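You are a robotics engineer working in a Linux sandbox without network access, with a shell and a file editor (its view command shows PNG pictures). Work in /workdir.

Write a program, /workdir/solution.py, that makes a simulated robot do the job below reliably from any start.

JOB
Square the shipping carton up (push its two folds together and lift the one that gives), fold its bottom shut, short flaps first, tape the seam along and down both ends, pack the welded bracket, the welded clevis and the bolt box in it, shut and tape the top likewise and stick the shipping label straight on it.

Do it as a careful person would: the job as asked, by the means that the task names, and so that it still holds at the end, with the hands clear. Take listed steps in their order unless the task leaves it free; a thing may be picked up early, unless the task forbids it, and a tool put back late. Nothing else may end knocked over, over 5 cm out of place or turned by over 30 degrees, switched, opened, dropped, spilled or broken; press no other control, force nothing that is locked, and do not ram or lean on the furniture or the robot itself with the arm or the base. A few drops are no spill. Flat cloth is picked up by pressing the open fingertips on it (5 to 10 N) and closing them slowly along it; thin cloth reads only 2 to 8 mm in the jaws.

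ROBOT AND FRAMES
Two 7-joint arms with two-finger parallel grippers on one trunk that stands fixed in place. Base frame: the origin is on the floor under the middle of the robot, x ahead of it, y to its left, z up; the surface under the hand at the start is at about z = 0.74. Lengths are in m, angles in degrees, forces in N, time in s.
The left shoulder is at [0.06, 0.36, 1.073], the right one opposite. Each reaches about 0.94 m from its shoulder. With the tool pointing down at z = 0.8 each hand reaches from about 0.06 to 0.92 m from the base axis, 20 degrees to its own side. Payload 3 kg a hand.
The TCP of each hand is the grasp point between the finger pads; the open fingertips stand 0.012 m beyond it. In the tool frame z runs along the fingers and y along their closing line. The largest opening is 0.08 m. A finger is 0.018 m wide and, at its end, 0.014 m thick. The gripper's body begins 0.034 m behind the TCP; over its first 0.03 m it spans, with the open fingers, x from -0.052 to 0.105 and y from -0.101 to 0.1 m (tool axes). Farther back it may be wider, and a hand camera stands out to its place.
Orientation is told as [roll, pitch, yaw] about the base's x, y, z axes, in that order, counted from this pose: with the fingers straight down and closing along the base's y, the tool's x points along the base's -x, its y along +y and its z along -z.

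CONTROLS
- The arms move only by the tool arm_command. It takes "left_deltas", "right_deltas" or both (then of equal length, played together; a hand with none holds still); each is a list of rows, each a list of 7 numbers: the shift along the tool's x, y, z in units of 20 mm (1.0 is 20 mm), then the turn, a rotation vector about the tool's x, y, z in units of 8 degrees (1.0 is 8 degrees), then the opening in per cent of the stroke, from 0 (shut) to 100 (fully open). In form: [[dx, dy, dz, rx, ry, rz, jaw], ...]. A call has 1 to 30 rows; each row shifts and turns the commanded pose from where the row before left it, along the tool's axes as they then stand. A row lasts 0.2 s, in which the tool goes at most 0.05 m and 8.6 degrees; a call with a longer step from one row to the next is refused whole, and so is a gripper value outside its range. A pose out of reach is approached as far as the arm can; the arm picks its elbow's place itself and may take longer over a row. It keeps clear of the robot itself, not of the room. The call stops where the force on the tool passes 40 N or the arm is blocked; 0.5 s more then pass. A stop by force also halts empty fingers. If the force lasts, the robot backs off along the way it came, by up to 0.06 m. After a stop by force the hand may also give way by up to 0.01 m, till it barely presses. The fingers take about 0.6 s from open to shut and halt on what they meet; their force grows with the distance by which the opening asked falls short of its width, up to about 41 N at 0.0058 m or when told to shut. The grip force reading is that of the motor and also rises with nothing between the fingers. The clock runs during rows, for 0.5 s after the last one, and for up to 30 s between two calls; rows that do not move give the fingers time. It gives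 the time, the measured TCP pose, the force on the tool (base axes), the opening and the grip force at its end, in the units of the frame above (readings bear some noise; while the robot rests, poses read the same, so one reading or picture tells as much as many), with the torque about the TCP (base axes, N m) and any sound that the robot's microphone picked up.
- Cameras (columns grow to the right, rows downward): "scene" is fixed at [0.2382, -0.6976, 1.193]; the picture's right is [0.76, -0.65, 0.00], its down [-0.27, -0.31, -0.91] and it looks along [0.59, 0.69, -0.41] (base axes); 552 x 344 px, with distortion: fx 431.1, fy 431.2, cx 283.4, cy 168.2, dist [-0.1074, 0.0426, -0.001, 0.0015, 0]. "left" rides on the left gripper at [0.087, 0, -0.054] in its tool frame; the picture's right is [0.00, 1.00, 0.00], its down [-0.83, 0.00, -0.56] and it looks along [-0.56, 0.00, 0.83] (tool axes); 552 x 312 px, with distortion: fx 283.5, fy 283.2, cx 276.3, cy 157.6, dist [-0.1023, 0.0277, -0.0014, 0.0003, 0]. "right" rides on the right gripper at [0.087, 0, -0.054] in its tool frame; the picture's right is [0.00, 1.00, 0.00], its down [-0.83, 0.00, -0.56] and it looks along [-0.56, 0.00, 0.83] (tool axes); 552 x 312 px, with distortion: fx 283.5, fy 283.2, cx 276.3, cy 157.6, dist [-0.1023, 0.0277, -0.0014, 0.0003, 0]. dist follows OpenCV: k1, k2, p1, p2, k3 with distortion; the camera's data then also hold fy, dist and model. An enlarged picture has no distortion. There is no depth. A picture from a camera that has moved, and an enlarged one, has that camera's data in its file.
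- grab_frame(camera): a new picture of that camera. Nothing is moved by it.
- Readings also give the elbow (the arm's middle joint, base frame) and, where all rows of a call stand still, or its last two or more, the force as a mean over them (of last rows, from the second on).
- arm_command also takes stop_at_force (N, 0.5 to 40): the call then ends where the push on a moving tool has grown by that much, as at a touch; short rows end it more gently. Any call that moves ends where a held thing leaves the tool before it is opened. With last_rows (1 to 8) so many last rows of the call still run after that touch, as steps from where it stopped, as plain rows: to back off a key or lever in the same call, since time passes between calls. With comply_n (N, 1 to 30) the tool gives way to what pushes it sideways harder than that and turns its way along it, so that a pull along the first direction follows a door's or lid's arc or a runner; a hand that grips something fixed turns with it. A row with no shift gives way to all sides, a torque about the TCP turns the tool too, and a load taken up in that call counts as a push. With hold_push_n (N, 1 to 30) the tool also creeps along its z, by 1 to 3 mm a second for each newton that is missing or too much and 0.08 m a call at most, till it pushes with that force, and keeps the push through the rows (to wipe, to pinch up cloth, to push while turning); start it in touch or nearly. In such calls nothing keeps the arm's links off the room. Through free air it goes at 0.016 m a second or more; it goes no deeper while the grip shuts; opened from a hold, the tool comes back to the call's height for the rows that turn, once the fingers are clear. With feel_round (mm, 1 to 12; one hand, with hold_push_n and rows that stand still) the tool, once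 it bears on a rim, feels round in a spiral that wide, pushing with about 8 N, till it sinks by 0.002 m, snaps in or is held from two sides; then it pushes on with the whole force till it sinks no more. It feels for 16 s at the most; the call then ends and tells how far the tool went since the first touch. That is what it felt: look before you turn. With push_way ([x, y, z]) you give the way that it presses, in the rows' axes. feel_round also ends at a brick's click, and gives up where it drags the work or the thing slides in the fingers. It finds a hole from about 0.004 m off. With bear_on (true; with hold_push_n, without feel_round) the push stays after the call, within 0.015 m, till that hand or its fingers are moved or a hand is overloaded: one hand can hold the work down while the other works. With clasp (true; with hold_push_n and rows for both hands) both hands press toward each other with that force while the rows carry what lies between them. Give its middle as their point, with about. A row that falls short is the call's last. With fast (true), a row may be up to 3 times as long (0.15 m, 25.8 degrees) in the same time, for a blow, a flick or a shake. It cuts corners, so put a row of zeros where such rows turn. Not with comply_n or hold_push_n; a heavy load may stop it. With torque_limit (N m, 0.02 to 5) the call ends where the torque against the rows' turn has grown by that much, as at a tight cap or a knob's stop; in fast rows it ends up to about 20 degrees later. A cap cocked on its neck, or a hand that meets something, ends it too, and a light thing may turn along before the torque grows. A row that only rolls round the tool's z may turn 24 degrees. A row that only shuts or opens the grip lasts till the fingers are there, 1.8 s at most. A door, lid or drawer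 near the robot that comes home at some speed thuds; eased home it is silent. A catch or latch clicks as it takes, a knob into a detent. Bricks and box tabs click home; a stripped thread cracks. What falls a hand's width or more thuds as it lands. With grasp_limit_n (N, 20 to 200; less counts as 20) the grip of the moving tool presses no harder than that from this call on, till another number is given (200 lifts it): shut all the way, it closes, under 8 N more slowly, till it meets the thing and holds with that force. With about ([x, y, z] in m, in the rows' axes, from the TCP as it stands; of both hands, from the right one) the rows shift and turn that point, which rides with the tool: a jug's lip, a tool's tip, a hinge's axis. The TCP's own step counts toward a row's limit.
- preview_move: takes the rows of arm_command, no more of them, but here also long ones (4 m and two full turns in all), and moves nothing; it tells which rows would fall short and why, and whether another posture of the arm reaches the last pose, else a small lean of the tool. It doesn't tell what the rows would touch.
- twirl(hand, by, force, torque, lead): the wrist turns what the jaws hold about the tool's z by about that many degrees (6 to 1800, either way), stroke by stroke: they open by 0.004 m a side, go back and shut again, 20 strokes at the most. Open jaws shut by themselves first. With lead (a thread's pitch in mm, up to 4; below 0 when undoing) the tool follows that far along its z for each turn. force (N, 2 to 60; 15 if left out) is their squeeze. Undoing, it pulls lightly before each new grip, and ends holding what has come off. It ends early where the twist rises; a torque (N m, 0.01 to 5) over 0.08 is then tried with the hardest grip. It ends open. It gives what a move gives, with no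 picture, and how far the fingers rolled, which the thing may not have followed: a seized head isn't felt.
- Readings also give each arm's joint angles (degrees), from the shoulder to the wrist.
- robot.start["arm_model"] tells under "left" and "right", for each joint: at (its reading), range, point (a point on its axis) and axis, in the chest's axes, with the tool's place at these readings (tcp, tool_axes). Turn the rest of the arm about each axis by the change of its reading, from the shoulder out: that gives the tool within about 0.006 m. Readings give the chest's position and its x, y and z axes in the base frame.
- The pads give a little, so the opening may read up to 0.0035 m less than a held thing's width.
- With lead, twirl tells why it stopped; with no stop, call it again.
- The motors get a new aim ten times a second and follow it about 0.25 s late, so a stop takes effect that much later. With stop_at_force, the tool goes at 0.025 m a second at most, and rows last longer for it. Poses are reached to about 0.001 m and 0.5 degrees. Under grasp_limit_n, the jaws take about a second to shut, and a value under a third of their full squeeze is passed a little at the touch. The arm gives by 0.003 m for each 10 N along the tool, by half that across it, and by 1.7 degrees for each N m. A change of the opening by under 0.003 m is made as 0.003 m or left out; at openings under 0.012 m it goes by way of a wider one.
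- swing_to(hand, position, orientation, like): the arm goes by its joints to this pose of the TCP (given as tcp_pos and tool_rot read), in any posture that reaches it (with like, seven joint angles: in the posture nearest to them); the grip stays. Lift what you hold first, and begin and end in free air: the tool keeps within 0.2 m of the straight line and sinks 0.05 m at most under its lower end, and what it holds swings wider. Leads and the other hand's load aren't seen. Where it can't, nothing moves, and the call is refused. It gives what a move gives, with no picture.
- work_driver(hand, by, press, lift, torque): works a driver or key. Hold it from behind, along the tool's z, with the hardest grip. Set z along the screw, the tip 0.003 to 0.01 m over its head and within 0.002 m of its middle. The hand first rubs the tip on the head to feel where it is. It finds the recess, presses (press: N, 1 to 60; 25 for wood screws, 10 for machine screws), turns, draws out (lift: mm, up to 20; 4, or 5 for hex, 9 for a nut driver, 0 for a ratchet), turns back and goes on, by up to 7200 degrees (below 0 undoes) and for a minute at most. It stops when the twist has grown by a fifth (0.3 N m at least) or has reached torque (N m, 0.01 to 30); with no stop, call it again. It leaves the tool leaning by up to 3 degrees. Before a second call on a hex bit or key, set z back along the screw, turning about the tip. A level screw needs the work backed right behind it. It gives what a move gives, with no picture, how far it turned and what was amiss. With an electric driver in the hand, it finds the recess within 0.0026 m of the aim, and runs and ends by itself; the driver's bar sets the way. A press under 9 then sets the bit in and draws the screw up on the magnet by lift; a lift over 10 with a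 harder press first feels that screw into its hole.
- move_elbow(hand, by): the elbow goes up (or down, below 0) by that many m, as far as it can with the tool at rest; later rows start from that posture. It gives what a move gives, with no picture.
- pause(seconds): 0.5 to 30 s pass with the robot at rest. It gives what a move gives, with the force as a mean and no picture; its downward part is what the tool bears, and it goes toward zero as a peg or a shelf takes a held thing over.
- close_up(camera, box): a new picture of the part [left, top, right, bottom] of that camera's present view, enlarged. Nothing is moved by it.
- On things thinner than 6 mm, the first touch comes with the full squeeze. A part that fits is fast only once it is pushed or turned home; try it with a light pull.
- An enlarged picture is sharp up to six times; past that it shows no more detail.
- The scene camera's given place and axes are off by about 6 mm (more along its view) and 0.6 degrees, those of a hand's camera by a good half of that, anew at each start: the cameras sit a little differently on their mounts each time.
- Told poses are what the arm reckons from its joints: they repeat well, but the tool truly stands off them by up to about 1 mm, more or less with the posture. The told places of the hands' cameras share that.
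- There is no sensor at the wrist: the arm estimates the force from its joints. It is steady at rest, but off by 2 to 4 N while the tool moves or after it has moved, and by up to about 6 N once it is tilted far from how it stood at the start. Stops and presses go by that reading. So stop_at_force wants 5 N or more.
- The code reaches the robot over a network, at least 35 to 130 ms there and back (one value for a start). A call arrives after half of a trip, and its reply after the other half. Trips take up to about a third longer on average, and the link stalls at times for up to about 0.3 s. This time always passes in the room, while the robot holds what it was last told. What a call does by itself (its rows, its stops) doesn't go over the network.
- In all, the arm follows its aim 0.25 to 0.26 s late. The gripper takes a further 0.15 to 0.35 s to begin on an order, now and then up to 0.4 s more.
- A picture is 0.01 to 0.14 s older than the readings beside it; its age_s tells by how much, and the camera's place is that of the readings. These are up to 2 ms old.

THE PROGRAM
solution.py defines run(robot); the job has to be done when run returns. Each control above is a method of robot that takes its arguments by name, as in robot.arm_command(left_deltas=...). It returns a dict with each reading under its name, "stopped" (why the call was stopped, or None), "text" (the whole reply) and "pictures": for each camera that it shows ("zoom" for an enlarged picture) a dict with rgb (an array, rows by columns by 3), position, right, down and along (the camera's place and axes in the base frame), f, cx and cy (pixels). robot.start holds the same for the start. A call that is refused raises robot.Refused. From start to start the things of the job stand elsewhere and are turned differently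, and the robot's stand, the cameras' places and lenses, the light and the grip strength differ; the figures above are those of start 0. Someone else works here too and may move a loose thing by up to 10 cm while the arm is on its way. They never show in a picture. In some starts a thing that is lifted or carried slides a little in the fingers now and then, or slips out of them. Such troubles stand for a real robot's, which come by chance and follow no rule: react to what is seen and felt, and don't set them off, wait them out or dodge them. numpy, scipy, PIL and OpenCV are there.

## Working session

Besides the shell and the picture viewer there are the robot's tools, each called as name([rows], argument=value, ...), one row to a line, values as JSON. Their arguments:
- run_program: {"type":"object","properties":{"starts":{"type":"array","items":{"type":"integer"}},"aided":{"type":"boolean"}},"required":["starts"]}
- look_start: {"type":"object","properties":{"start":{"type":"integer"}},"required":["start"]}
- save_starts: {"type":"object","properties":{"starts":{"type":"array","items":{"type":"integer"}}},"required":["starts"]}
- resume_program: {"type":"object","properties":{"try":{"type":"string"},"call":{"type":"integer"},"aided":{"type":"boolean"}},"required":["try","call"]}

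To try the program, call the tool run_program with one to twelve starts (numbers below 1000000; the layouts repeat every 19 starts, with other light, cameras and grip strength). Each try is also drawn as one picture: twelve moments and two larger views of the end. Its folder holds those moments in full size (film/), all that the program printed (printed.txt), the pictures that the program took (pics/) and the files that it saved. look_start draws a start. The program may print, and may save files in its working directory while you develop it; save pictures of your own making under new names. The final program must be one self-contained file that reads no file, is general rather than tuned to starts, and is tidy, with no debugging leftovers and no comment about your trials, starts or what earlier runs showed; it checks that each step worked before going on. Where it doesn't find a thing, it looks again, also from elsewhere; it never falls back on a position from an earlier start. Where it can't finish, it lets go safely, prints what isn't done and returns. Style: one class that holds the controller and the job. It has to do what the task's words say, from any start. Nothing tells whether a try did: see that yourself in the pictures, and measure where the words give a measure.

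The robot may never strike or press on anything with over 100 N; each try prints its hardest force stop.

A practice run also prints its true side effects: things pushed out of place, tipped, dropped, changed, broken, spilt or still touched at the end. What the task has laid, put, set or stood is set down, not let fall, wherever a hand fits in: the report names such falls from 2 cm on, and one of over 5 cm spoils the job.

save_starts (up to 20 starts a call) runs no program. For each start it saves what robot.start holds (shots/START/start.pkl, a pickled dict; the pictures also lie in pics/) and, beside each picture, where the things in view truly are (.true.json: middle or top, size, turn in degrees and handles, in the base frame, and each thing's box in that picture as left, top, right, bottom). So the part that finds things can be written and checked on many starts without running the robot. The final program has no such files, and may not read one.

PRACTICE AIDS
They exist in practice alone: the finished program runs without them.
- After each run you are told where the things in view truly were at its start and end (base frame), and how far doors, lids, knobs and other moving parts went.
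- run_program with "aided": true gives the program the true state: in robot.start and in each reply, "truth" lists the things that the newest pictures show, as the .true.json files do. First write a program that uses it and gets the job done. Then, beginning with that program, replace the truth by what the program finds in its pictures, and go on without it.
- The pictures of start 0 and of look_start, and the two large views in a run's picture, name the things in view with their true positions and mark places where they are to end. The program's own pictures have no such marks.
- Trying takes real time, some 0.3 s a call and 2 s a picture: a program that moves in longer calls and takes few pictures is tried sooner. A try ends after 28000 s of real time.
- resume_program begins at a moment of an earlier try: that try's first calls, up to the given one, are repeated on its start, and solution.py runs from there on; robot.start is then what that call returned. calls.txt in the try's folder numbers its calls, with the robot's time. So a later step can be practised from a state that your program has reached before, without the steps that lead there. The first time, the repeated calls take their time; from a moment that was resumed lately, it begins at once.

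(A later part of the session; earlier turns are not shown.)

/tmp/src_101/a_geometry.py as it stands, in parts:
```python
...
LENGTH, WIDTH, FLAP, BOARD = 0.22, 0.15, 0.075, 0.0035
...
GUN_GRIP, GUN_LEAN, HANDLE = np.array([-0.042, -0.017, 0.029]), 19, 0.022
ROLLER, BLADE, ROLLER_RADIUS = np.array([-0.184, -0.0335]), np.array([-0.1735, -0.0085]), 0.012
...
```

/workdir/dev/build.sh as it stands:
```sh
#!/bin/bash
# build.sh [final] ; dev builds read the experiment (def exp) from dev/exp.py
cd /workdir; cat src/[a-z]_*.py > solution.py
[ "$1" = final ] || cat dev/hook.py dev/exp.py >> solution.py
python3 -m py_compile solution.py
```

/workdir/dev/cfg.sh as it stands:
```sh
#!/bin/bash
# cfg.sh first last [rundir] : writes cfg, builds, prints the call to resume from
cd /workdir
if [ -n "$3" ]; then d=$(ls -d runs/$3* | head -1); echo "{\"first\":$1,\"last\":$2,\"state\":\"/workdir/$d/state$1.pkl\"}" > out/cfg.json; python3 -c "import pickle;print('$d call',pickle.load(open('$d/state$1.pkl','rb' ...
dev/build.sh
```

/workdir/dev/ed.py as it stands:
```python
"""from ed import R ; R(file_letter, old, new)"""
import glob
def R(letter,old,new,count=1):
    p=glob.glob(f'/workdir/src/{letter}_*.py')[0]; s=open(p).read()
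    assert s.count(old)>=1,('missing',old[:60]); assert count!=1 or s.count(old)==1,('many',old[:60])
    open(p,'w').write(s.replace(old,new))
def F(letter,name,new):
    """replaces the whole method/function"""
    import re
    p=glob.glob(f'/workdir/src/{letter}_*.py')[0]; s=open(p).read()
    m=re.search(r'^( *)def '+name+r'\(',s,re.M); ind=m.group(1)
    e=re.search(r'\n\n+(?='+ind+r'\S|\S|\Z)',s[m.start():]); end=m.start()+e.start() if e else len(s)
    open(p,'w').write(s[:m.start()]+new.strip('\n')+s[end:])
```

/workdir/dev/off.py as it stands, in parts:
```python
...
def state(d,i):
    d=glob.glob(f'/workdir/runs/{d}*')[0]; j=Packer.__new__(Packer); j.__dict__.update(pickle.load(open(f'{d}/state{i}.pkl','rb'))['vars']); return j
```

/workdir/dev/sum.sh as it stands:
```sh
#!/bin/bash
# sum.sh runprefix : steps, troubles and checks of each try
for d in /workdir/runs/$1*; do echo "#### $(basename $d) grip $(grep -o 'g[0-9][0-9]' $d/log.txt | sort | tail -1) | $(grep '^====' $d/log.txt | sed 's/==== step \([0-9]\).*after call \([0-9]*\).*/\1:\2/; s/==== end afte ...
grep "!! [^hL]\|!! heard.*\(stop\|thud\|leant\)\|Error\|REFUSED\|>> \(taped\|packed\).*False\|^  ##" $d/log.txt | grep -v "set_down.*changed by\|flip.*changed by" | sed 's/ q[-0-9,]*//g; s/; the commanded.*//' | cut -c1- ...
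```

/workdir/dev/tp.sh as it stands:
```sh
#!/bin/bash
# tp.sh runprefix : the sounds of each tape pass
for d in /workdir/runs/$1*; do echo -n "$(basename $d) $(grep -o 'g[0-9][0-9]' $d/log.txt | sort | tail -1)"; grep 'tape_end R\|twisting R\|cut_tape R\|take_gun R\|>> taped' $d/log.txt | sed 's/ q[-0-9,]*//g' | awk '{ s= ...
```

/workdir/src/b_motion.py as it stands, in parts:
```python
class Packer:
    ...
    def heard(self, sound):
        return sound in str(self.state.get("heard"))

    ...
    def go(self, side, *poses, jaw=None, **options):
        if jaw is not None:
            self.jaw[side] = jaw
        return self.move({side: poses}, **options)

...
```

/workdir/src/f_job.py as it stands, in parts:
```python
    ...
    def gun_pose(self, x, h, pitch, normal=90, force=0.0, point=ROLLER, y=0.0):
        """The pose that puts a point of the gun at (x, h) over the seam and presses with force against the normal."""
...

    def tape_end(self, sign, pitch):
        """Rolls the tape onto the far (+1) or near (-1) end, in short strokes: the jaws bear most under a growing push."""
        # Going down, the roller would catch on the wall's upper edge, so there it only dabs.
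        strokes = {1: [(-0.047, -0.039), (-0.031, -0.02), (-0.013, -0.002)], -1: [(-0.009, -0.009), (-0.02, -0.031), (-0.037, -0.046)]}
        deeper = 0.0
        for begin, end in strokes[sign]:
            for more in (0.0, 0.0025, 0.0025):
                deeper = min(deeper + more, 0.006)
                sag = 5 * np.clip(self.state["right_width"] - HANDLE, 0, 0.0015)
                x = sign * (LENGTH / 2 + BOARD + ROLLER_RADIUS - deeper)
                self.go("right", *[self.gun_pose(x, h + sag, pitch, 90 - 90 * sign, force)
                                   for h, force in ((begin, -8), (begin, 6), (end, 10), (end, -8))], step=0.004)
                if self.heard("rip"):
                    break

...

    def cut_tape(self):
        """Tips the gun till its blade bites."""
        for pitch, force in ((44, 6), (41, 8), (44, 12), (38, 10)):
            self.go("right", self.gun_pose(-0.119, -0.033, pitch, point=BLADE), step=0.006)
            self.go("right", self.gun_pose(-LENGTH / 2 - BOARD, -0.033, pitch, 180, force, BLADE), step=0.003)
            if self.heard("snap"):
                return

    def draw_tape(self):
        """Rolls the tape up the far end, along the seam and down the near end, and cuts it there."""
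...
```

resume_program(try="101_start247", call=354, aided=true)

```text
start 247: the program ran to its end; ended at 837 s after 53 calls; force stops 0; side effects: none; picture: runs/108_start247/film.png
truly, at the start (base frame, m): shipping carton middle [0.73, -0.075, 0.742], turned -90.0 degrees; welded bracket middle [0.712, 0.127, 0.759], turned -101.0 degrees; shipping carton inside top [0.685, -0.075, 0.818], turned -90.0 degrees; welded clevis middle [0.706, 0.284, 0.759], turned 32.0 degrees; bolt box middle [0.587, 0.106, 0.756], turned 147.0 degrees; shipping label middle [0.82, 0.14, 0.815], turned -90.0 degrees; shipping carton back bottom flap middle [0.641, -0.225, 0.751], turned to 0.0 degrees (shut 90.0, open 0.0); shipping carton front bottom flap middle [0.641, -0.075, 0.742], turned to 0.0 degrees (shut 90.0, open 0.0); shipping carton left bottom flap middle [0.645, -0.04, 0.748], turned to 0.0 degrees (shut 90.0, open 0.0); shipping carton right bottom flap middle [0.645, -0.26, 0.744], turned to -0.0 degrees (shut 90.0, open 0.0); label feeder middle [0.846, 0.14, 0.777], turned -90.0 degrees; shipping carton back wall middle [0.73, -0.225, 0.751], turned to 178.0 degrees (shut 90.0, open 0.0); shipping carton left wall middle [0.73, -0.04, 0.748], turned to 2.0 degrees (shut 90.0, open 0.0); shipping carton right wall middle [0.73, -0.26, 0.744], turned to 2.0 degrees (shut 90.0, open 0.0); shipping carton back top flap middle [0.819, -0.225, 0.751], turned to 0.0 degrees (shut 90.0, open 0.0); shipping carton front top flap middle [0.819, -0.075, 0.742], turned to 0.0 degrees (shut 90.0, open 0.0)
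truly, at the end (base frame, m): shipping carton middle [0.666, -0.258, 0.792], turned 172.0 degrees; shipping label middle [0.82, 0.14, 0.815], turned -90.0 degrees; shipping carton front top flap middle [0.671, -0.22, 0.843], turned to 90.2 degrees (shut 90.0, open 0.0); red tape gun middle [0.75, -0.453, 0.769], turned 9.0 degrees; shipping carton right top flap middle [0.601, -0.169, 0.839], turned to 90.0 degrees (shut 90.0, open 0.0); shipping carton right wall middle [0.563, -0.165, 0.792], turned to 87.5 degrees (shut 90.0, open 0.0)
truly, parts that move: shipping carton back bottom flap turns from 90 (shut) to 0 (open) degrees: 0 at the start, -1 to 90.3 on the way, 90 at the end; shipping carton front bottom flap turns from 90 (shut) to 0 (open) degrees: 0 at the start, -1.2 to 90.3 on the way, 90 at the end; shipping carton left bottom flap turns from 90 (shut) to 0 (open) degrees: 0 at the start, 0 to 116.4 on the way, 89.7 at the end; shipping carton right bottom flap turns from 90 (shut) to 0 (open) degrees: -0 at the start, -0 to 118.3 on the way, 89.7 at the end; shipping carton back wall turns from 90 (shut) to 0 (open) degrees: 178 at the start, 45 to 178 on the way, 92.5 at the end; shipping carton left wall turns from 90 (shut) to 0 (open) degrees: 2 at the start, 2 to 135 on the way, 87.5 at the end; shipping carton right wall turns from 90 (shut) to 0 (open) degrees: 2 at the start, 2 to 135 on the way, 87.5 at the end; shipping carton back top flap turns from 90 (shut) to 0 (open) degrees: 0 at the start, -142 to 90.3 on the way, 90.3 at the end
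```

```bash
cd /workdir; dev/tp.sh 108; dev/sum.sh 108; sed 's/ q[-0-9,]*//g' runs/108*/log.txt | cut -c1-150 | grep -v "pic\|look" | grep "tape_end\|cut_tape\|draw_tape"
```

```text
108_start247 g38
   1.8r 1.8r 1.8r 2.0r 2.0r 2.1r cSr True
#### 108_start247 grip g38 | 7:354 end 406 
#365 746 tape_once/draw_tape R 828,-205,985 F2,1,-5 w21.8g38
#366 746 tape_once/draw_tape R 820,-204,985 F3,-1,-3 w21.8g38
#367 750 draw_tape/tape_end R 822,-203,991 F-1,1,-3 w21.8g38 !! heard: rip
#368 754 draw_tape/tape_end R 822,-203,1011 F2,2,-5 w21.8g38 !! heard: rip
#369 758 draw_tape/tape_end R 822,-203,1029 F1,1,-4 w21.8g38 !! heard: rip
#370 760 tape_once/draw_tape R 794,-199,1052 F3,2,-3 w21.8g38
#371 762 tape_once/draw_tape R 793,-198,1045 F1,1,-2 w21.8g38
#372 762 draw_tape/press R 793,-198,1043 F2,1,-1 w21.8g38
#373 763 draw_tape/press R 793,-199,1043 F3,2,2 w21.8g38
#374 764 draw_tape/press R 793,-199,1043 F3,2,6 w21.8g38
#375 767 tape_once/draw_tape R 689,-182,1043 F5,1,9 w21.8g38 !! heard: rip, rip, rip
#376 769 tape_once/draw_tape L 602,-171,884 F-0,1,-0 w36.0
#377 772 tape_once/draw_tape L 680,-128,890 F-1,1,-0 w79.4
#378 774 tape_once/draw_tape L 679,-128,860 F-5,1,7 w79.7
#379 774 draw_tape/press L 680,-128,860 F-3,-0,9 w79.6
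#380 775 draw_tape/press L 680,-128,860 F-5,1,14 w79.6
#381 776 draw_tape/press L 680,-128,859 F-6,1,18 w79.6
#382 780 tape_once/draw_tape R 569,-163,1043 F6,0,10 w21.8g38 !! heard: rip, rip, rip
#383 786 tape_once/draw_tape R 408,-138,968 F2,1,-3 w21.8g38
#384 789 draw_tape/tape_end R 402,-137,952 F3,2,-4 w22.0g38 !! heard: rip
#385 793 draw_tape/tape_end R 402,-137,930 F3,1,-3 w22.0g38 !! heard: rip
#386 796 draw_tape/tape_end R 403,-137,916 F3,0,-3 w22.1g38 !! heard: rip
#387 798 draw_tape/cut_tape R 443,-143,942 F1,1,-3 w22.0g38
#388 799 draw_tape/cut_tape R 450,-144,943 F-5,1,-4 w22.1g38 !! heard: snap, rip
#389 802 tape_once/draw_tape R 482,-150,1055 F1,-1,-5 w21.8g38
```

```bash
cd /workdir; sed 's/ q[-0-9,]*//g' runs/108*/log.txt | cut -c1-150 | tail -22; ls runs/108*/pics | tail; cat dev/shots.py | head -40
```

```text
#390 808 tape_once/return_gun R 710,-477,821 F2,-3,-4 w21.8g38 !! heard: snap
#391 809 return_gun/set_down R 710,-477,782 F1,-2,-5 w21.8g38
#392 810 return_gun/set_down R 710,-477,770 F-0,-2,1 w21.8g38
#393 811 set_down/grip R 710,-477,770 F1,-2,4 w47.9
#394 812 return_gun/set_down R 709,-477,870 F1,-2,-0 w47.9
#395 813 repeat/tape_once L 680,-128,930 F-1,0,1 w79.4
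#396 818 look/travel L 640,5,1060 F1,-2,-0 w79.4 R 705,-365,1061 F1,-2,-0 w47.9
#397 pic3 left
#398 pic4 right
  >> find_standing ((90, 90), (90, 35)) [ 0.674  -0.1816 -8.3451 92.0737] [88.5317 95.638  86.5051 79.9291] match 0.87
     truth [0.666, -0.258, 0.792] 172.0 90 {'front top': 90.2, 'back top': 90.3, 'left top': 90.0, 'right top': 90.0, 'back wall': 92.5, 'right wall':
#399 820 look/travel L 642,3,1059 F-0,0,1 w79.4 R 708,-366,1061 F2,-3,0 w47.9
#400 pic5 left
#401 pic6 right
#402 824 rest/travel L 500,501,1069 F1,-1,1 w79.4
#403 827 look/travel R 769,-195,932 F-1,-3,-0 w47.9
#404 pic7 right
#405 834 look/travel R 581,-168,930 F1,-4,-0 w47.9
#406 pic8 right
  >> taped () True
==== end after call 406
#407 837 rest/travel R 500,-501,1070 F-0,-4,0 w47.9
451_right.json
451_right.png
453_left.json
453_left.png
454_right.json
454_right.png
457_right.json
457_right.png
459_right.json
459_right.png
"""shots.py run first last [scale cols] : the pictures taken between two calls"""
import sys,pickle,glob,cv2,numpy as np
from PIL import Image
d=glob.glob(f'/workdir/runs/{sys.argv[1]}*')[0]; a,b=int(sys.argv[2]),int(sys.argv[3]); S=float(sys.argv[4]) if len(sys.argv)>4 else .8; C=int(sys.argv[5]) if len(sys.argv)>5 else 3
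ims=[]
for n,c,st,p,t,w in pickle.load(open(d+'/shots.pkl','rb'))['shots']:
    if a<=n<=b:
        im=cv2.resize(cv2.imdecode(p['rgb'],1),None,fx=S,fy=S,interpolation=cv2.INTER_AREA if S<1 else cv2.INTER_CUBIC); cv2.putText(im,f'{n} {c} {w[-2]}',(3,12),0,.45,(255,0,255)); ims.append(im)
ims+=[ims[0]*0]*(-len(ims)%C)
Image.fromarray(np.vstack([np.hstack(ims[i:i+C]) for i in range(0,len(ims),C)])).save('/workdir/out/s.png')
```

```bash
cd /workdir; python3 dev/shots.py 108 397 406 1 2
```

```text
(no output)
```

View /workdir/out/s.png

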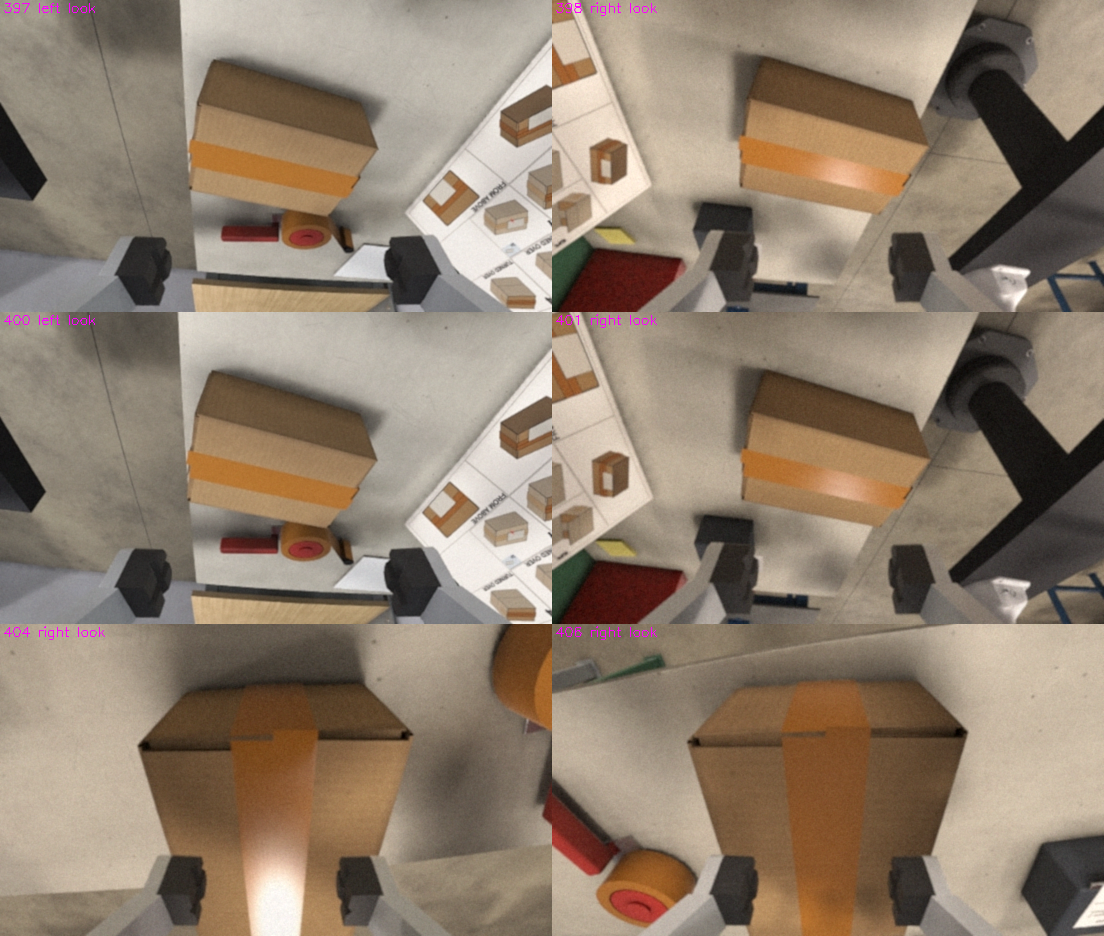

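```bash
cd /workdir/dev; python3 - <<'EOF'
from ed import *
F('f','cut_tape','''    def cut_tape(self):
        """Tips the gun till its blade bites, so high that the roller stays on the tape just laid."""
        for pitch, force in ((41, 8), (41, 12), (38, 10), (44, 14)):
            h = self.gun_sag() - 0.022
            self.go("right", self.gun_pose(-0.121, h, pitch, point=BLADE), step=0.006)
            self.go("right", self.gun_pose(-LENGTH / 2 - BOARD, h, pitch, 180, force, BLADE), step=0.003)
            if self.heard("snap"):
                return
''')
R('f','''                sag = 5 * np.clip(self.state["right_width"] - HANDLE, 0, 0.0015)
''','')
R('f','self.gun_pose(x, h + sag, pitch','self.gun_pose(x, h + self.gun_sag(), pitch')
R('f','''    def tape_end(self, sign, pitch):''','''    def gun_sag(self):
        """How far the gun's head has sunk by prying the jaws open."""
        return 5 * np.clip(self.state["right_width"] - HANDLE, 0, 0.0015)

    def tape_end(self, sign, pitch):''')
EOF
cd ..; dev/cfg.sh 7 7 101_start247
```

```text
runs/101_start247 call 354
```

resume_program(try="101_start247", call=354, aided=true)

```text
start 247: the program ran to its end; ended at 877 s after 68 calls; force stops 0; side effects: none; picture: runs/109_start247/film.png
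truly, at the start (base frame, m): shipping carton middle [0.73, -0.075, 0.742], turned -90.0 degrees; welded bracket middle [0.712, 0.127, 0.759], turned -101.0 degrees; shipping carton inside top [0.685, -0.075, 0.818], turned -90.0 degrees; welded clevis middle [0.706, 0.284, 0.759], turned 32.0 degrees; bolt box middle [0.587, 0.106, 0.756], turned 147.0 degrees; shipping label middle [0.82, 0.14, 0.815], turned -90.0 degrees; shipping carton back bottom flap middle [0.641, -0.225, 0.751], turned to 0.0 degrees (shut 90.0, open 0.0); shipping carton front bottom flap middle [0.641, -0.075, 0.742], turned to 0.0 degrees (shut 90.0, open 0.0); shipping carton left bottom flap middle [0.645, -0.04, 0.748], turned to 0.0 degrees (shut 90.0, open 0.0); shipping carton right bottom flap middle [0.645, -0.26, 0.744], turned to -0.0 degrees (shut 90.0, open 0.0); label feeder middle [0.846, 0.14, 0.777], turned -90.0 degrees; shipping carton back wall middle [0.73, -0.225, 0.751], turned to 178.0 degrees (shut 90.0, open 0.0); shipping carton left wall middle [0.73, -0.04, 0.748], turned to 2.0 degrees (shut 90.0, open 0.0); shipping carton right wall middle [0.73, -0.26, 0.744], turned to 2.0 degrees (shut 90.0, open 0.0); shipping carton back top flap middle [0.819, -0.225, 0.751], turned to 0.0 degrees (shut 90.0, open 0.0); shipping carton front top flap middle [0.819, -0.075, 0.742], turned to 0.0 degrees (shut 90.0, open 0.0)
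truly, at the end (base frame, m): shipping carton middle [0.535, -0.093, 0.792], turned 118.0 degrees; bolt box middle [0.578, -0.017, 0.763], turned -61.0 degrees; shipping label middle [0.82, 0.14, 0.815], turned -90.0 degrees; shipping carton back top flap middle [0.652, -0.026, 0.876], turned to 29.8 degrees (shut 90.0, open 0.0); shipping carton right top flap middle [0.569, 0.011, 0.84], turned to 88.1 degrees (shut 90.0, open 0.0); shipping carton left top flap middle [0.635, -0.121, 0.845], turned to 80.6 degrees (shut 90.0, open 0.0); shipping carton back wall middle [0.668, -0.017, 0.792], turned to 92.3 degrees (shut 90.0, open 0.0); shipping carton front top flap middle [0.529, -0.096, 0.881], turned to -9.4 degrees (shut 90.0, open 0.0); shipping carton right wall middle [0.55, 0.044, 0.792], turned to 87.7 degrees (shut 90.0, open 0.0); label feeder middle [0.846, 0.14, 0.777], turned -90.0 degrees; shipping carton left wall middle [0.654, -0.154, 0.792], turned to 87.7 degrees (shut 90.0, open 0.0); shipping carton right bottom flap middle [0.569, 0.011, 0.745], turned to 89.7 degrees (shut 90.0, open 0.0); red tape gun middle [0.796, -0.447, 0.769], turned 13.0 degrees
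truly, parts that move: shipping carton back bottom flap turns from 90 (shut) to 0 (open) degrees: 0 at the start, 0 to 90 on the way, 90 at the end; shipping carton front bottom flap turns from 90 (shut) to 0 (open) degrees: 0 at the start, 0 to 90 on the way, 90 at the end; shipping carton left bottom flap turns from 90 (shut) to 0 (open) degrees: 0 at the start, 0 to 89.7 on the way, 89.7 at the end; shipping carton right bottom flap turns from 90 (shut) to 0 (open) degrees: -0 at the start, -0 to 89.7 on the way, 89.7 at the end; shipping carton back wall turns from 90 (shut) to 0 (open) degrees: 178 at the start, 92.3 to 178 on the way, 92.3 at the end; shipping carton left wall turns from 90 (shut) to 0 (open) degrees: 2 at the start, 2 to 87.7 on the way, 87.7 at the end; shipping carton right wall turns from 90 (shut) to 0 (open) degrees: 2 at the start, 2 to 87.7 on the way, 87.7 at the end; shipping carton back top flap turns from 90 (shut) to 0 (open) degrees: 0 at the start, 0 to 90.3 on the way, 29.8 at the end
RuntimeError: the upright carton can't be made out
```

```bash
cd /workdir; dev/tp.sh 109; dev/sum.sh 109; sed 's/ q[-0-9,]*//g' runs/109*/log.txt | cut -c1-150 | grep -v "pic\|look" | grep "tape_end\|cut_tape\|return_gun"
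```

```text
109_start247 g39
   1.8. 1.8. 1.8. 1.8. 1.8. 1.8. 1.8. 1.8. 1.8. 4.2. 4.0. 3.3. 5.2. 5.0. 5.0. 6.3. 6.3. 6.2. cccccccc
#### 109_start247 grip g39 | 7:354 
    raise RuntimeError("the upright carton can't be made out")
RuntimeError: the upright carton can't be made out
#367 751 draw_tape/tape_end R 822,-204,991 F-1,1,-4 w21.8g38
#368 755 draw_tape/tape_end R 819,-203,991 F2,1,-4 w21.8g38
#369 758 draw_tape/tape_end R 816,-203,992 F0,1,-3 w21.8g38
#370 762 draw_tape/tape_end R 816,-202,1011 F1,3,-3 w21.8g38
#371 767 draw_tape/tape_end R 815,-202,1012 F-1,1,-4 w21.8g38
#372 771 draw_tape/tape_end R 814,-202,1012 F-1,2,-4 w21.8g38
#373 775 draw_tape/tape_end R 814,-201,1029 F0,1,-4 w21.8g38
#374 779 draw_tape/tape_end R 814,-202,1030 F-1,1,-2 w21.8g38
#375 783 draw_tape/tape_end R 815,-200,1030 F0,1,-2 w21.8g38
#390 813 draw_tape/tape_end R 403,-136,962 F9,-0,2 w24.2g38
#391 816 draw_tape/tape_end R 406,-137,962 F10,-0,3 w24.0g38
#392 818 draw_tape/tape_end R 409,-139,963 F11,-1,2 w23.3g38
#393 821 draw_tape/tape_end R 409,-138,940 F9,0,4 w25.2g38
#394 824 draw_tape/tape_end R 410,-138,942 F8,-0,4 w25.0g38
#395 828 draw_tape/tape_end R 411,-138,942 F9,0,3 w25.0g38
#396 831 draw_tape/tape_end R 411,-138,927 F9,-2,5 w26.3g38
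#397 834 draw_tape/tape_end R 412,-139,927 F10,-1,6 w26.3g38
#398 837 draw_tape/tape_end R 411,-139,928 F9,-0,5 w26.2g38
#399 840 draw_tape/cut_tape R 449,-145,970 F3,-1,5 w27.6g38
#400 841 draw_tape/cut_tape R 462,-147,972 F3,1,2 w27.0g38
#401 842 draw_tape/cut_tape R 451,-145,970 F12,-2,4 w27.1g38
#402 844 draw_tape/cut_tape R 465,-147,972 F4,-1,1 w26.6g38
#403 845 draw_tape/cut_tape R 458,-146,976 F11,-0,4 w26.9g37
#404 847 draw_tape/cut_tape R 472,-148,977 F5,-0,-0 w26.3g38
#405 849 draw_tape/cut_tape R 444,-144,964 F11,-2,2 w26.6g38
#406 851 draw_tape/cut_tape R 460,-146,968 F2,1,2 w25.9g38
#408 859 tape_once/return_gun R 711,-476,823 F0,-3,-4 w21.8g38
#409 860 return_gun/set_down R 711,-477,785 F3,-2,-3 w21.8g38
#410 862 return_gun/set_down R 711,-475,772 F0,-1,-5 w21.8g38
#412 864 return_gun/set_down R 711,-476,872 F2,-4,0 w47.9
```

```bash
cd /workdir; dev/cfg.sh 7 8 101_start275
```

```text
runs/101_start275 call 312
```

resume_program(try="101_start275", call=312, aided=true)

```text
start 275: the program ran to its end; ended at 864 s after 84 calls; force stops 0; side effects: none; picture: runs/110_start275/film.png
truly, at the start (base frame, m): shipping carton middle [0.73, -0.225, 0.742], turned -90.0 degrees; welded bracket middle [0.693, -0.057, 0.759], turned -128.0 degrees; shipping carton inside top [0.685, -0.225, 0.818], turned -90.0 degrees; welded clevis middle [0.646, 0.134, 0.759], turned -104.0 degrees; bolt box middle [0.768, 0.122, 0.756], turned 112.0 degrees; shipping label middle [0.82, -0.01, 0.815], turned -90.0 degrees; shipping carton left bottom flap middle [0.645, -0.19, 0.748], turned to 0.0 degrees (shut 90.0, open 0.0); shipping carton front bottom flap middle [0.641, -0.225, 0.742], turned to 0.0 degrees (shut 90.0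, open 0.0); shipping carton back bottom flap middle [0.641, -0.375, 0.751], turned to 0.0 degrees (shut 90.0, open 0.0); shipping carton right bottom flap middle [0.645, -0.41, 0.744], turned to -0.0 degrees (shut 90.0, open 0.0); shipping carton left wall middle [0.73, -0.19, 0.748], turned to 2.0 degrees (shut 90.0, open 0.0); label feeder middle [0.846, -0.01, 0.777], turned -90.0 degrees; shipping carton back wall middle [0.73, -0.375, 0.751], turned to 178.0 degrees (shut 90.0, open 0.0); shipping carton right wall middle [0.73, -0.41, 0.744], turned to 2.0 degrees (shut 90.0, open 0.0)
truly, at the end (base frame, m): shipping carton middle [0.668, -0.35, 0.792], turned 173.0 degrees; shipping label middle [0.674, -0.273, 0.845], turned -97.0 degrees; shipping carton front top flap middle [0.673, -0.312, 0.843], turned to 90.2 degrees (shut 90.0, open 0.0); shipping carton right top flap middle [0.601, -0.263, 0.839], turned to 89.9 degrees (shut 90.0, open 0.0); shipping carton right wall middle [0.563, -0.259, 0.792], turned to 87.5 degrees (shut 90.0, open 0.0); shipping carton back top flap middle [0.676, -0.235, 0.843], turned to 90.2 degrees (shut 90.0, open 0.0); shipping carton left top flap middle [0.747, -0.284, 0.839], turned to 89.9 degrees (shut 90.0, open 0.0); shipping carton front bottom flap middle [0.673, -0.312, 0.742], turned to 90.0 degrees (shut 90.0, open 0.0); red tape gun middle [0.751, -0.606, 0.769], turned 10.0 degrees; shipping carton back wall middle [0.681, -0.197, 0.792], turned to 92.5 degrees (shut 90.0, open 0.0)
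truly, parts that move: shipping carton left bottom flap turns from 90 (shut) to 0 (open) degrees: 0 at the start, 0 to 117 on the way, 89.7 at the end; shipping carton front bottom flap turns from 90 (shut) to 0 (open) degrees: 0 at the start, -1.3 to 90.2 on the way, 90 at the end; shipping carton back bottom flap turns from 90 (shut) to 0 (open) degrees: 0 at the start, -1.5 to 90.3 on the way, 90 at the end; shipping carton right bottom flap turns from 90 (shut) to 0 (open) degrees: -0 at the start, -0 to 117.9 on the way, 89.7 at the end; shipping carton left wall turns from 90 (shut) to 0 (open) degrees: 2 at the start, 2 to 135 on the way, 87.5 at the end; shipping carton back wall turns from 90 (shut) to 0 (open) degrees: 178 at the start, 45 to 178 on the way, 92.5 at the end; shipping carton right wall turns from 90 (shut) to 0 (open) degrees: 2 at the start, 2 to 135 on the way, 87.5 at the end; shipping carton back top flap turns from 90 (shut) to 0 (open) degrees: 0 at the start, -142.8 to 90.3 on the way, 90.2 at the end
```

```bash
cd /workdir; dev/tp.sh 110; dev/sum.sh 110; sed 's/ q[-0-9,]*//g' runs/110*/log.txt | cut -c1-150 | grep -v "pic\|look" | grep "tape_end\|cut_tape\|return_gun"
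```

```text
110_start275 g41
   2.0r 2.0r 2.0r 2.0r 2.0r 2.0r cS True
#### 110_start275 grip g41 | 7:312 8:363 end 394 
#325 701 draw_tape/tape_end R 823,-291,990 F0,-4,-2 w22.0g40 !! heard: rip
#326 705 draw_tape/tape_end R 823,-291,1009 F-2,-4,-2 w22.0g41 !! heard: rip
#327 709 draw_tape/tape_end R 823,-290,1027 F-0,-4,-2 w22.0g40 !! heard: rip
#340 739 draw_tape/tape_end R 401,-238,952 F2,-5,-2 w22.0g40 !! heard: rip
#341 742 draw_tape/tape_end R 401,-238,930 F2,-4,-1 w22.0g40 !! heard: rip
#342 745 draw_tape/tape_end R 401,-238,915 F1,-5,-2 w22.0g40 !! heard: rip
#343 748 draw_tape/cut_tape R 446,-243,958 F-0,-4,-4 w22.0g40
#344 750 draw_tape/cut_tape R 457,-245,960 F-9,-3,1 w22.0g40 !! heard: snap
#346 758 tape_once/return_gun R 711,-630,820 F-1,-2,-4 w22.0g40
#347 759 return_gun/set_down R 710,-631,781 F-0,-2,-4 w22.0g40
#348 760 return_gun/set_down R 710,-630,770 F-1,-2,-2 w22.0g40 !! stopped in row 1 (right hand): the force on the tool changed by as much as was asked
#350 763 return_gun/set_down R 710,-630,869 F0,0,-0 w48.0
```

```bash
cd /workdir; rm -rf /tmp/src_111; cp -r src /tmp/src_111; dev/cfg.sh 0 8
```

```text
(no output)
```

run_program(starts=[300,301,302,303,304,305,306,307,308,309,310,311], aided=true)

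```text
start 300: the program ran to its end; ended at 827 s after 388 calls; force stops 0; side effects: none; picture: runs/111_start300/film.png
truly, at the start (base frame, m): shipping carton middle [0.694, -0.213, 0.742], turned -58.0 degrees; welded bracket middle [0.615, 0.07, 0.759], turned 7.0 degrees; shipping carton inside top [0.656, -0.236, 0.818], turned -58.0 degrees; welded clevis middle [0.659, -0.016, 0.759], turned -131.0 degrees; bolt box middle [0.833, 0.2, 0.756], turned 26.0 degrees; shipping label middle [0.793, 0.022, 0.815], turned -75.0 degrees; shipping carton left bottom flap middle [0.604, -0.228, 0.748], turned to 0.0 degrees (shut 90.0, open 0.0); shipping carton front bottom flap middle [0.619, -0.26, 0.742], turned to 0.0 degrees (shut 90.0, open 0.0); shipping carton back bottom flap middle [0.699, -0.387, 0.751], turned to 0.0 degrees (shut 90.0, open 0.0); shipping carton left wall middle [0.675, -0.183, 0.748], turned to 2.0 degrees (shut 90.0, open 0.0); label feeder middle [0.818, 0.028, 0.777], turned -75.0 degrees; shipping carton right bottom flap middle [0.721, -0.414, 0.744], turned to -0.0 degrees (shut 90.0, open 0.0); shipping carton back wall middle [0.774, -0.339, 0.751], turned to 178.0 degrees (shut 90.0, open 0.0); shipping carton left top flap middle [0.747, -0.138, 0.748], turned to 0.0 degrees (shut 90.0, open 0.0); shipping carton front top flap middle [0.769, -0.165, 0.742], turned to 0.0 degrees (shut 90.0, open 0.0); shipping carton back top flap middle [0.849, -0.292, 0.751], turned to 0.0 degrees (shut 90.0, open 0.0)
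truly, at the end (base frame, m): shipping carton middle [0.665, -0.349, 0.792], turned 172.0 degrees; shipping label middle [0.669, -0.274, 0.845], turned -98.0 degrees; shipping carton front top flap middle [0.67, -0.311, 0.843], turned to 90.2 degrees (shut 90.0, open 0.0); shipping carton right top flap middle [0.6, -0.26, 0.839], turned to 89.9 degrees (shut 90.0, open 0.0); shipping carton right wall middle [0.562, -0.257, 0.792], turned to 87.4 degrees (shut 90.0, open 0.0); shipping carton back top flap middle [0.675, -0.234, 0.843], turned to 90.2 degrees (shut 90.0, open 0.0); shipping carton front bottom flap middle [0.67, -0.311, 0.742], turned to 90.0 degrees (shut 90.0, open 0.0); red tape gun middle [0.762, -0.646, 0.769], turned 30.0 degrees; shipping carton back wall middle [0.68, -0.196, 0.792], turned to 92.6 degrees (shut 90.0, open 0.0); shipping carton left wall middle [0.783, -0.288, 0.792], turned to 87.4 degrees (shut 90.0, open 0.0)
truly, parts that move: shipping carton left bottom flap turns from 90 (shut) to 0 (open) degrees: 0 at the start, 0 to 113.9 on the way, 89.7 at the end; shipping carton front bottom flap turns from 90 (shut) to 0 (open) degrees: 0 at the start, -1.5 to 90.3 on the way, 90 at the end; shipping carton back bottom flap turns from 90 (shut) to 0 (open) degrees: 0 at the start, -2.8 to 90.3 on the way, 90 at the end; shipping carton left wall turns from 90 (shut) to 0 (open) degrees: 2 at the start, 2 to 135 on the way, 87.4 at the end; shipping carton right bottom flap turns from 90 (shut) to 0 (open) degrees: -0 at the start, -0 to 117.4 on the way, 89.7 at the end; shipping carton back wall turns from 90 (shut) to 0 (open) degrees: 178 at the start, 45 to 178 on the way, 92.6 at the end; shipping carton left top flap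 turns from 90 (shut) to 0 (open) degrees: 0 at the start, 0 to 119.5 on the way, 89.9 at the end; shipping carton front top flap turns from 90 (shut) to 0 (open) degrees: 0 at the start, -142.4 to 90.3 on the way, 90.2 at the end

start 301: the program ran to its end; ended at 864 s after 399 calls; force stops 0; side effects: none; picture: runs/111_start301/film.png
truly, at the start (base frame, m): shipping carton middle [0.73, -0.225, 0.742], turned -90.0 degrees; welded bracket middle [0.73, 0.077, 0.759], turned 176.0 degrees; shipping carton inside top [0.685, -0.225, 0.818], turned -90.0 degrees; welded clevis middle [0.765, 0.165, 0.759], turned 121.0 degrees; bolt box middle [0.585, 0.034, 0.756], turned 146.0 degrees; shipping label middle [0.82, -0.01, 0.815], turned -90.0 degrees; shipping carton back bottom flap middle [0.641, -0.375, 0.751], turned to 0.0 degrees (shut 90.0, open 0.0); shipping carton right bottom flap middle [0.645, -0.41, 0.744], turned to -0.0 degrees (shut 90.0, open 0.0); shipping carton back wall middle [0.73, -0.375, 0.751], turned to 178.0 degrees (shut 90.0, open 0.0); shipping carton right wall middle [0.73, -0.41, 0.744], turned to 2.0 degrees (shut 90.0, open 0.0); shipping carton front bottom flap middle [0.641, -0.225, 0.742], turned to 0.0 degrees (shut 90.0, open 0.0); shipping carton left bottom flap middle [0.645, -0.19, 0.748], turned to 0.0 degrees (shut 90.0, open 0.0); shipping carton left wall middle [0.73, -0.19, 0.748], turned to 2.0 degrees (shut 90.0, open 0.0); shipping carton back top flap middle [0.819, -0.375, 0.751], turned to 0.0 degrees (shut 90.0, open 0.0); shipping carton right top flap middle [0.815, -0.41, 0.744], turned to -0.0 degrees (shut 90.0, open 0.0); shipping carton front top flap middle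 [0.819, -0.225, 0.742], turned to 0.0 degrees (shut 90.0, open 0.0)
truly, at the end (base frame, m): shipping carton middle [0.662, -0.35, 0.792], turned 171.0 degrees; shipping label middle [0.675, -0.274, 0.845], turned -99.0 degrees; shipping carton front top flap middle [0.667, -0.312, 0.843], turned to 90.2 degrees (shut 90.0, open 0.0); shipping carton right top flap middle [0.597, -0.261, 0.839], turned to 89.9 degrees (shut 90.0, open 0.0); shipping carton right wall middle [0.56, -0.257, 0.792], turned to 87.4 degrees (shut 90.0, open 0.0); shipping carton back top flap middle [0.673, -0.235, 0.843], turned to 90.2 degrees (shut 90.0, open 0.0); shipping carton left top flap middle [0.743, -0.286, 0.839], turned to 89.9 degrees (shut 90.0, open 0.0); red tape gun middle [0.749, -0.605, 0.769], turned 10.0 degrees; shipping carton left wall middle [0.781, -0.291, 0.792], turned to 87.4 degrees (shut 90.0, open 0.0); shipping carton back wall middle [0.679, -0.197, 0.792], turned to 92.6 degrees (shut 90.0, open 0.0)
truly, parts that move: shipping carton back bottom flap turns from 90 (shut) to 0 (open) degrees: 0 at the start, -0.7 to 90.3 on the way, 90 at the end; shipping carton right bottom flap turns from 90 (shut) to 0 (open) degrees: -0 at the start, -0 to 119.8 on the way, 89.7 at the end; shipping carton back wall turns from 90 (shut) to 0 (open) degrees: 178 at the start, 45 to 178 on the way, 92.6 at the end; shipping carton right wall turns from 90 (shut) to 0 (open) degrees: 2 at the start, 2 to 135 on the way, 87.4 at the end; shipping carton front bottom flap turns from 90 (shut) to 0 (open) degrees: 0 at the start, -0.9 to 90.3 on the way, 90 at the end; shipping carton left bottom flap turns from 90 (shut) to 0 (open) degrees: 0 at the start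, 0 to 116.3 on the way, 89.7 at the end; shipping carton left wall turns from 90 (shut) to 0 (open) degrees: 2 at the start, 2 to 135 on the way, 87.4 at the end; shipping carton back top flap turns from 90 (shut) to 0 (open) degrees: 0 at the start, -141.8 to 90.3 on the way, 90.2 at the end

start 302: the program ran to its end; ended at 823 s after 385 calls; force stops 0; side effects: none; picture: runs/111_start302/film.png
truly, at the start (base frame, m): shipping carton middle [0.669, -0.227, 0.742], turned -54.0 degrees; welded bracket middle [0.828, 0.159, 0.759], turned 144.0 degrees; shipping carton inside top [0.633, -0.253, 0.818], turned -54.0 degrees; welded clevis middle [0.702, 0.04, 0.759], turned 2.0 degrees; bolt box middle [0.612, -0.038, 0.756], turned 111.0 degrees; shipping label middle [0.87, -0.042, 0.815], turned -87.0 degrees; shipping carton left bottom flap middle [0.58, -0.248, 0.748], turned to 0.0 degrees (shut 90.0, open 0.0); shipping carton front bottom flap middle [0.597, -0.279, 0.742], turned to 0.0 degrees (shut 90.0, open 0.0); shipping carton back bottom flap middle [0.685, -0.401, 0.751], turned to 0.0 degrees (shut 90.0, open 0.0); shipping carton left wall middle [0.649, -0.199, 0.748], turned to 2.0 degrees (shut 90.0, open 0.0); label feeder middle [0.896, -0.04, 0.777], turned -87.0 degrees; shipping carton left top flap middle [0.717, -0.149, 0.748], turned to 0.0 degrees (shut 90.0, open 0.0); shipping carton right bottom flap middle [0.709, -0.427, 0.744], turned to -0.0 degrees (shut 90.0, open 0.0)
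truly, at the end (base frame, m): shipping carton middle [0.665, -0.349, 0.792], turned 171.0 degrees; shipping label middle [0.677, -0.272, 0.845], turned -99.0 degrees; shipping carton front top flap middle [0.671, -0.311, 0.843], turned to 90.2 degrees (shut 90.0, open 0.0); shipping carton right top flap middle [0.601, -0.26, 0.839], turned to 89.9 degrees (shut 90.0, open 0.0); shipping carton right wall middle [0.563, -0.256, 0.792], turned to 87.4 degrees (shut 90.0, open 0.0); shipping carton back top flap middle [0.676, -0.234, 0.843], turned to 90.2 degrees (shut 90.0, open 0.0); shipping carton left top flap middle [0.746, -0.285, 0.839], turned to 89.9 degrees (shut 90.0, open 0.0); shipping carton front bottom flap middle [0.671, -0.311, 0.742], turned to 90.0 degrees (shut 90.0, open 0.0); red tape gun middle [0.745, -0.64, 0.769], turned 25.0 degrees; shipping carton left wall middle [0.784, -0.289, 0.792], turned to 87.4 degrees (shut 90.0, open 0.0); shipping carton back wall middle [0.682, -0.196, 0.792], turned to 92.6 degrees (shut 90.0, open 0.0)
truly, parts that move: shipping carton left bottom flap turns from 90 (shut) to 0 (open) degrees: 0 at the start, 0 to 119.4 on the way, 89.7 at the end; shipping carton front bottom flap turns from 90 (shut) to 0 (open) degrees: 0 at the start, -2.4 to 90.3 on the way, 90 at the end; shipping carton back bottom flap turns from 90 (shut) to 0 (open) degrees: 0 at the start, -0.7 to 90.3 on the way, 90 at the end; shipping carton left wall turns from 90 (shut) to 0 (open) degrees: 2 at the start, 2 to 135 on the way, 87.4 at the end; shipping carton left top flap turns from 90 (shut) to 0 (open) degrees: 0 at the start, 0 to 118 on the way, 89.9 at the end; shipping carton right bottom flap turns from 90 (shut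) to 0 (open) degrees: -0 at the start, -0 to 118.8 on the way, 89.7 at the end; shipping carton back wall turns from 90 (shut) to 0 (open) degrees: 178 at the start, 45 to 178 on the way, 92.6 at the end; shipping carton back top flap turns from 90 (shut) to 0 (open) degrees: 0 at the start, -143.8 to 90.3 on the way, 90.2 at the end

start 303: the program ran to its end; ended at 53 s after 32 calls; force stops 0; side effects: none; picture: runs/111_start303/film.png
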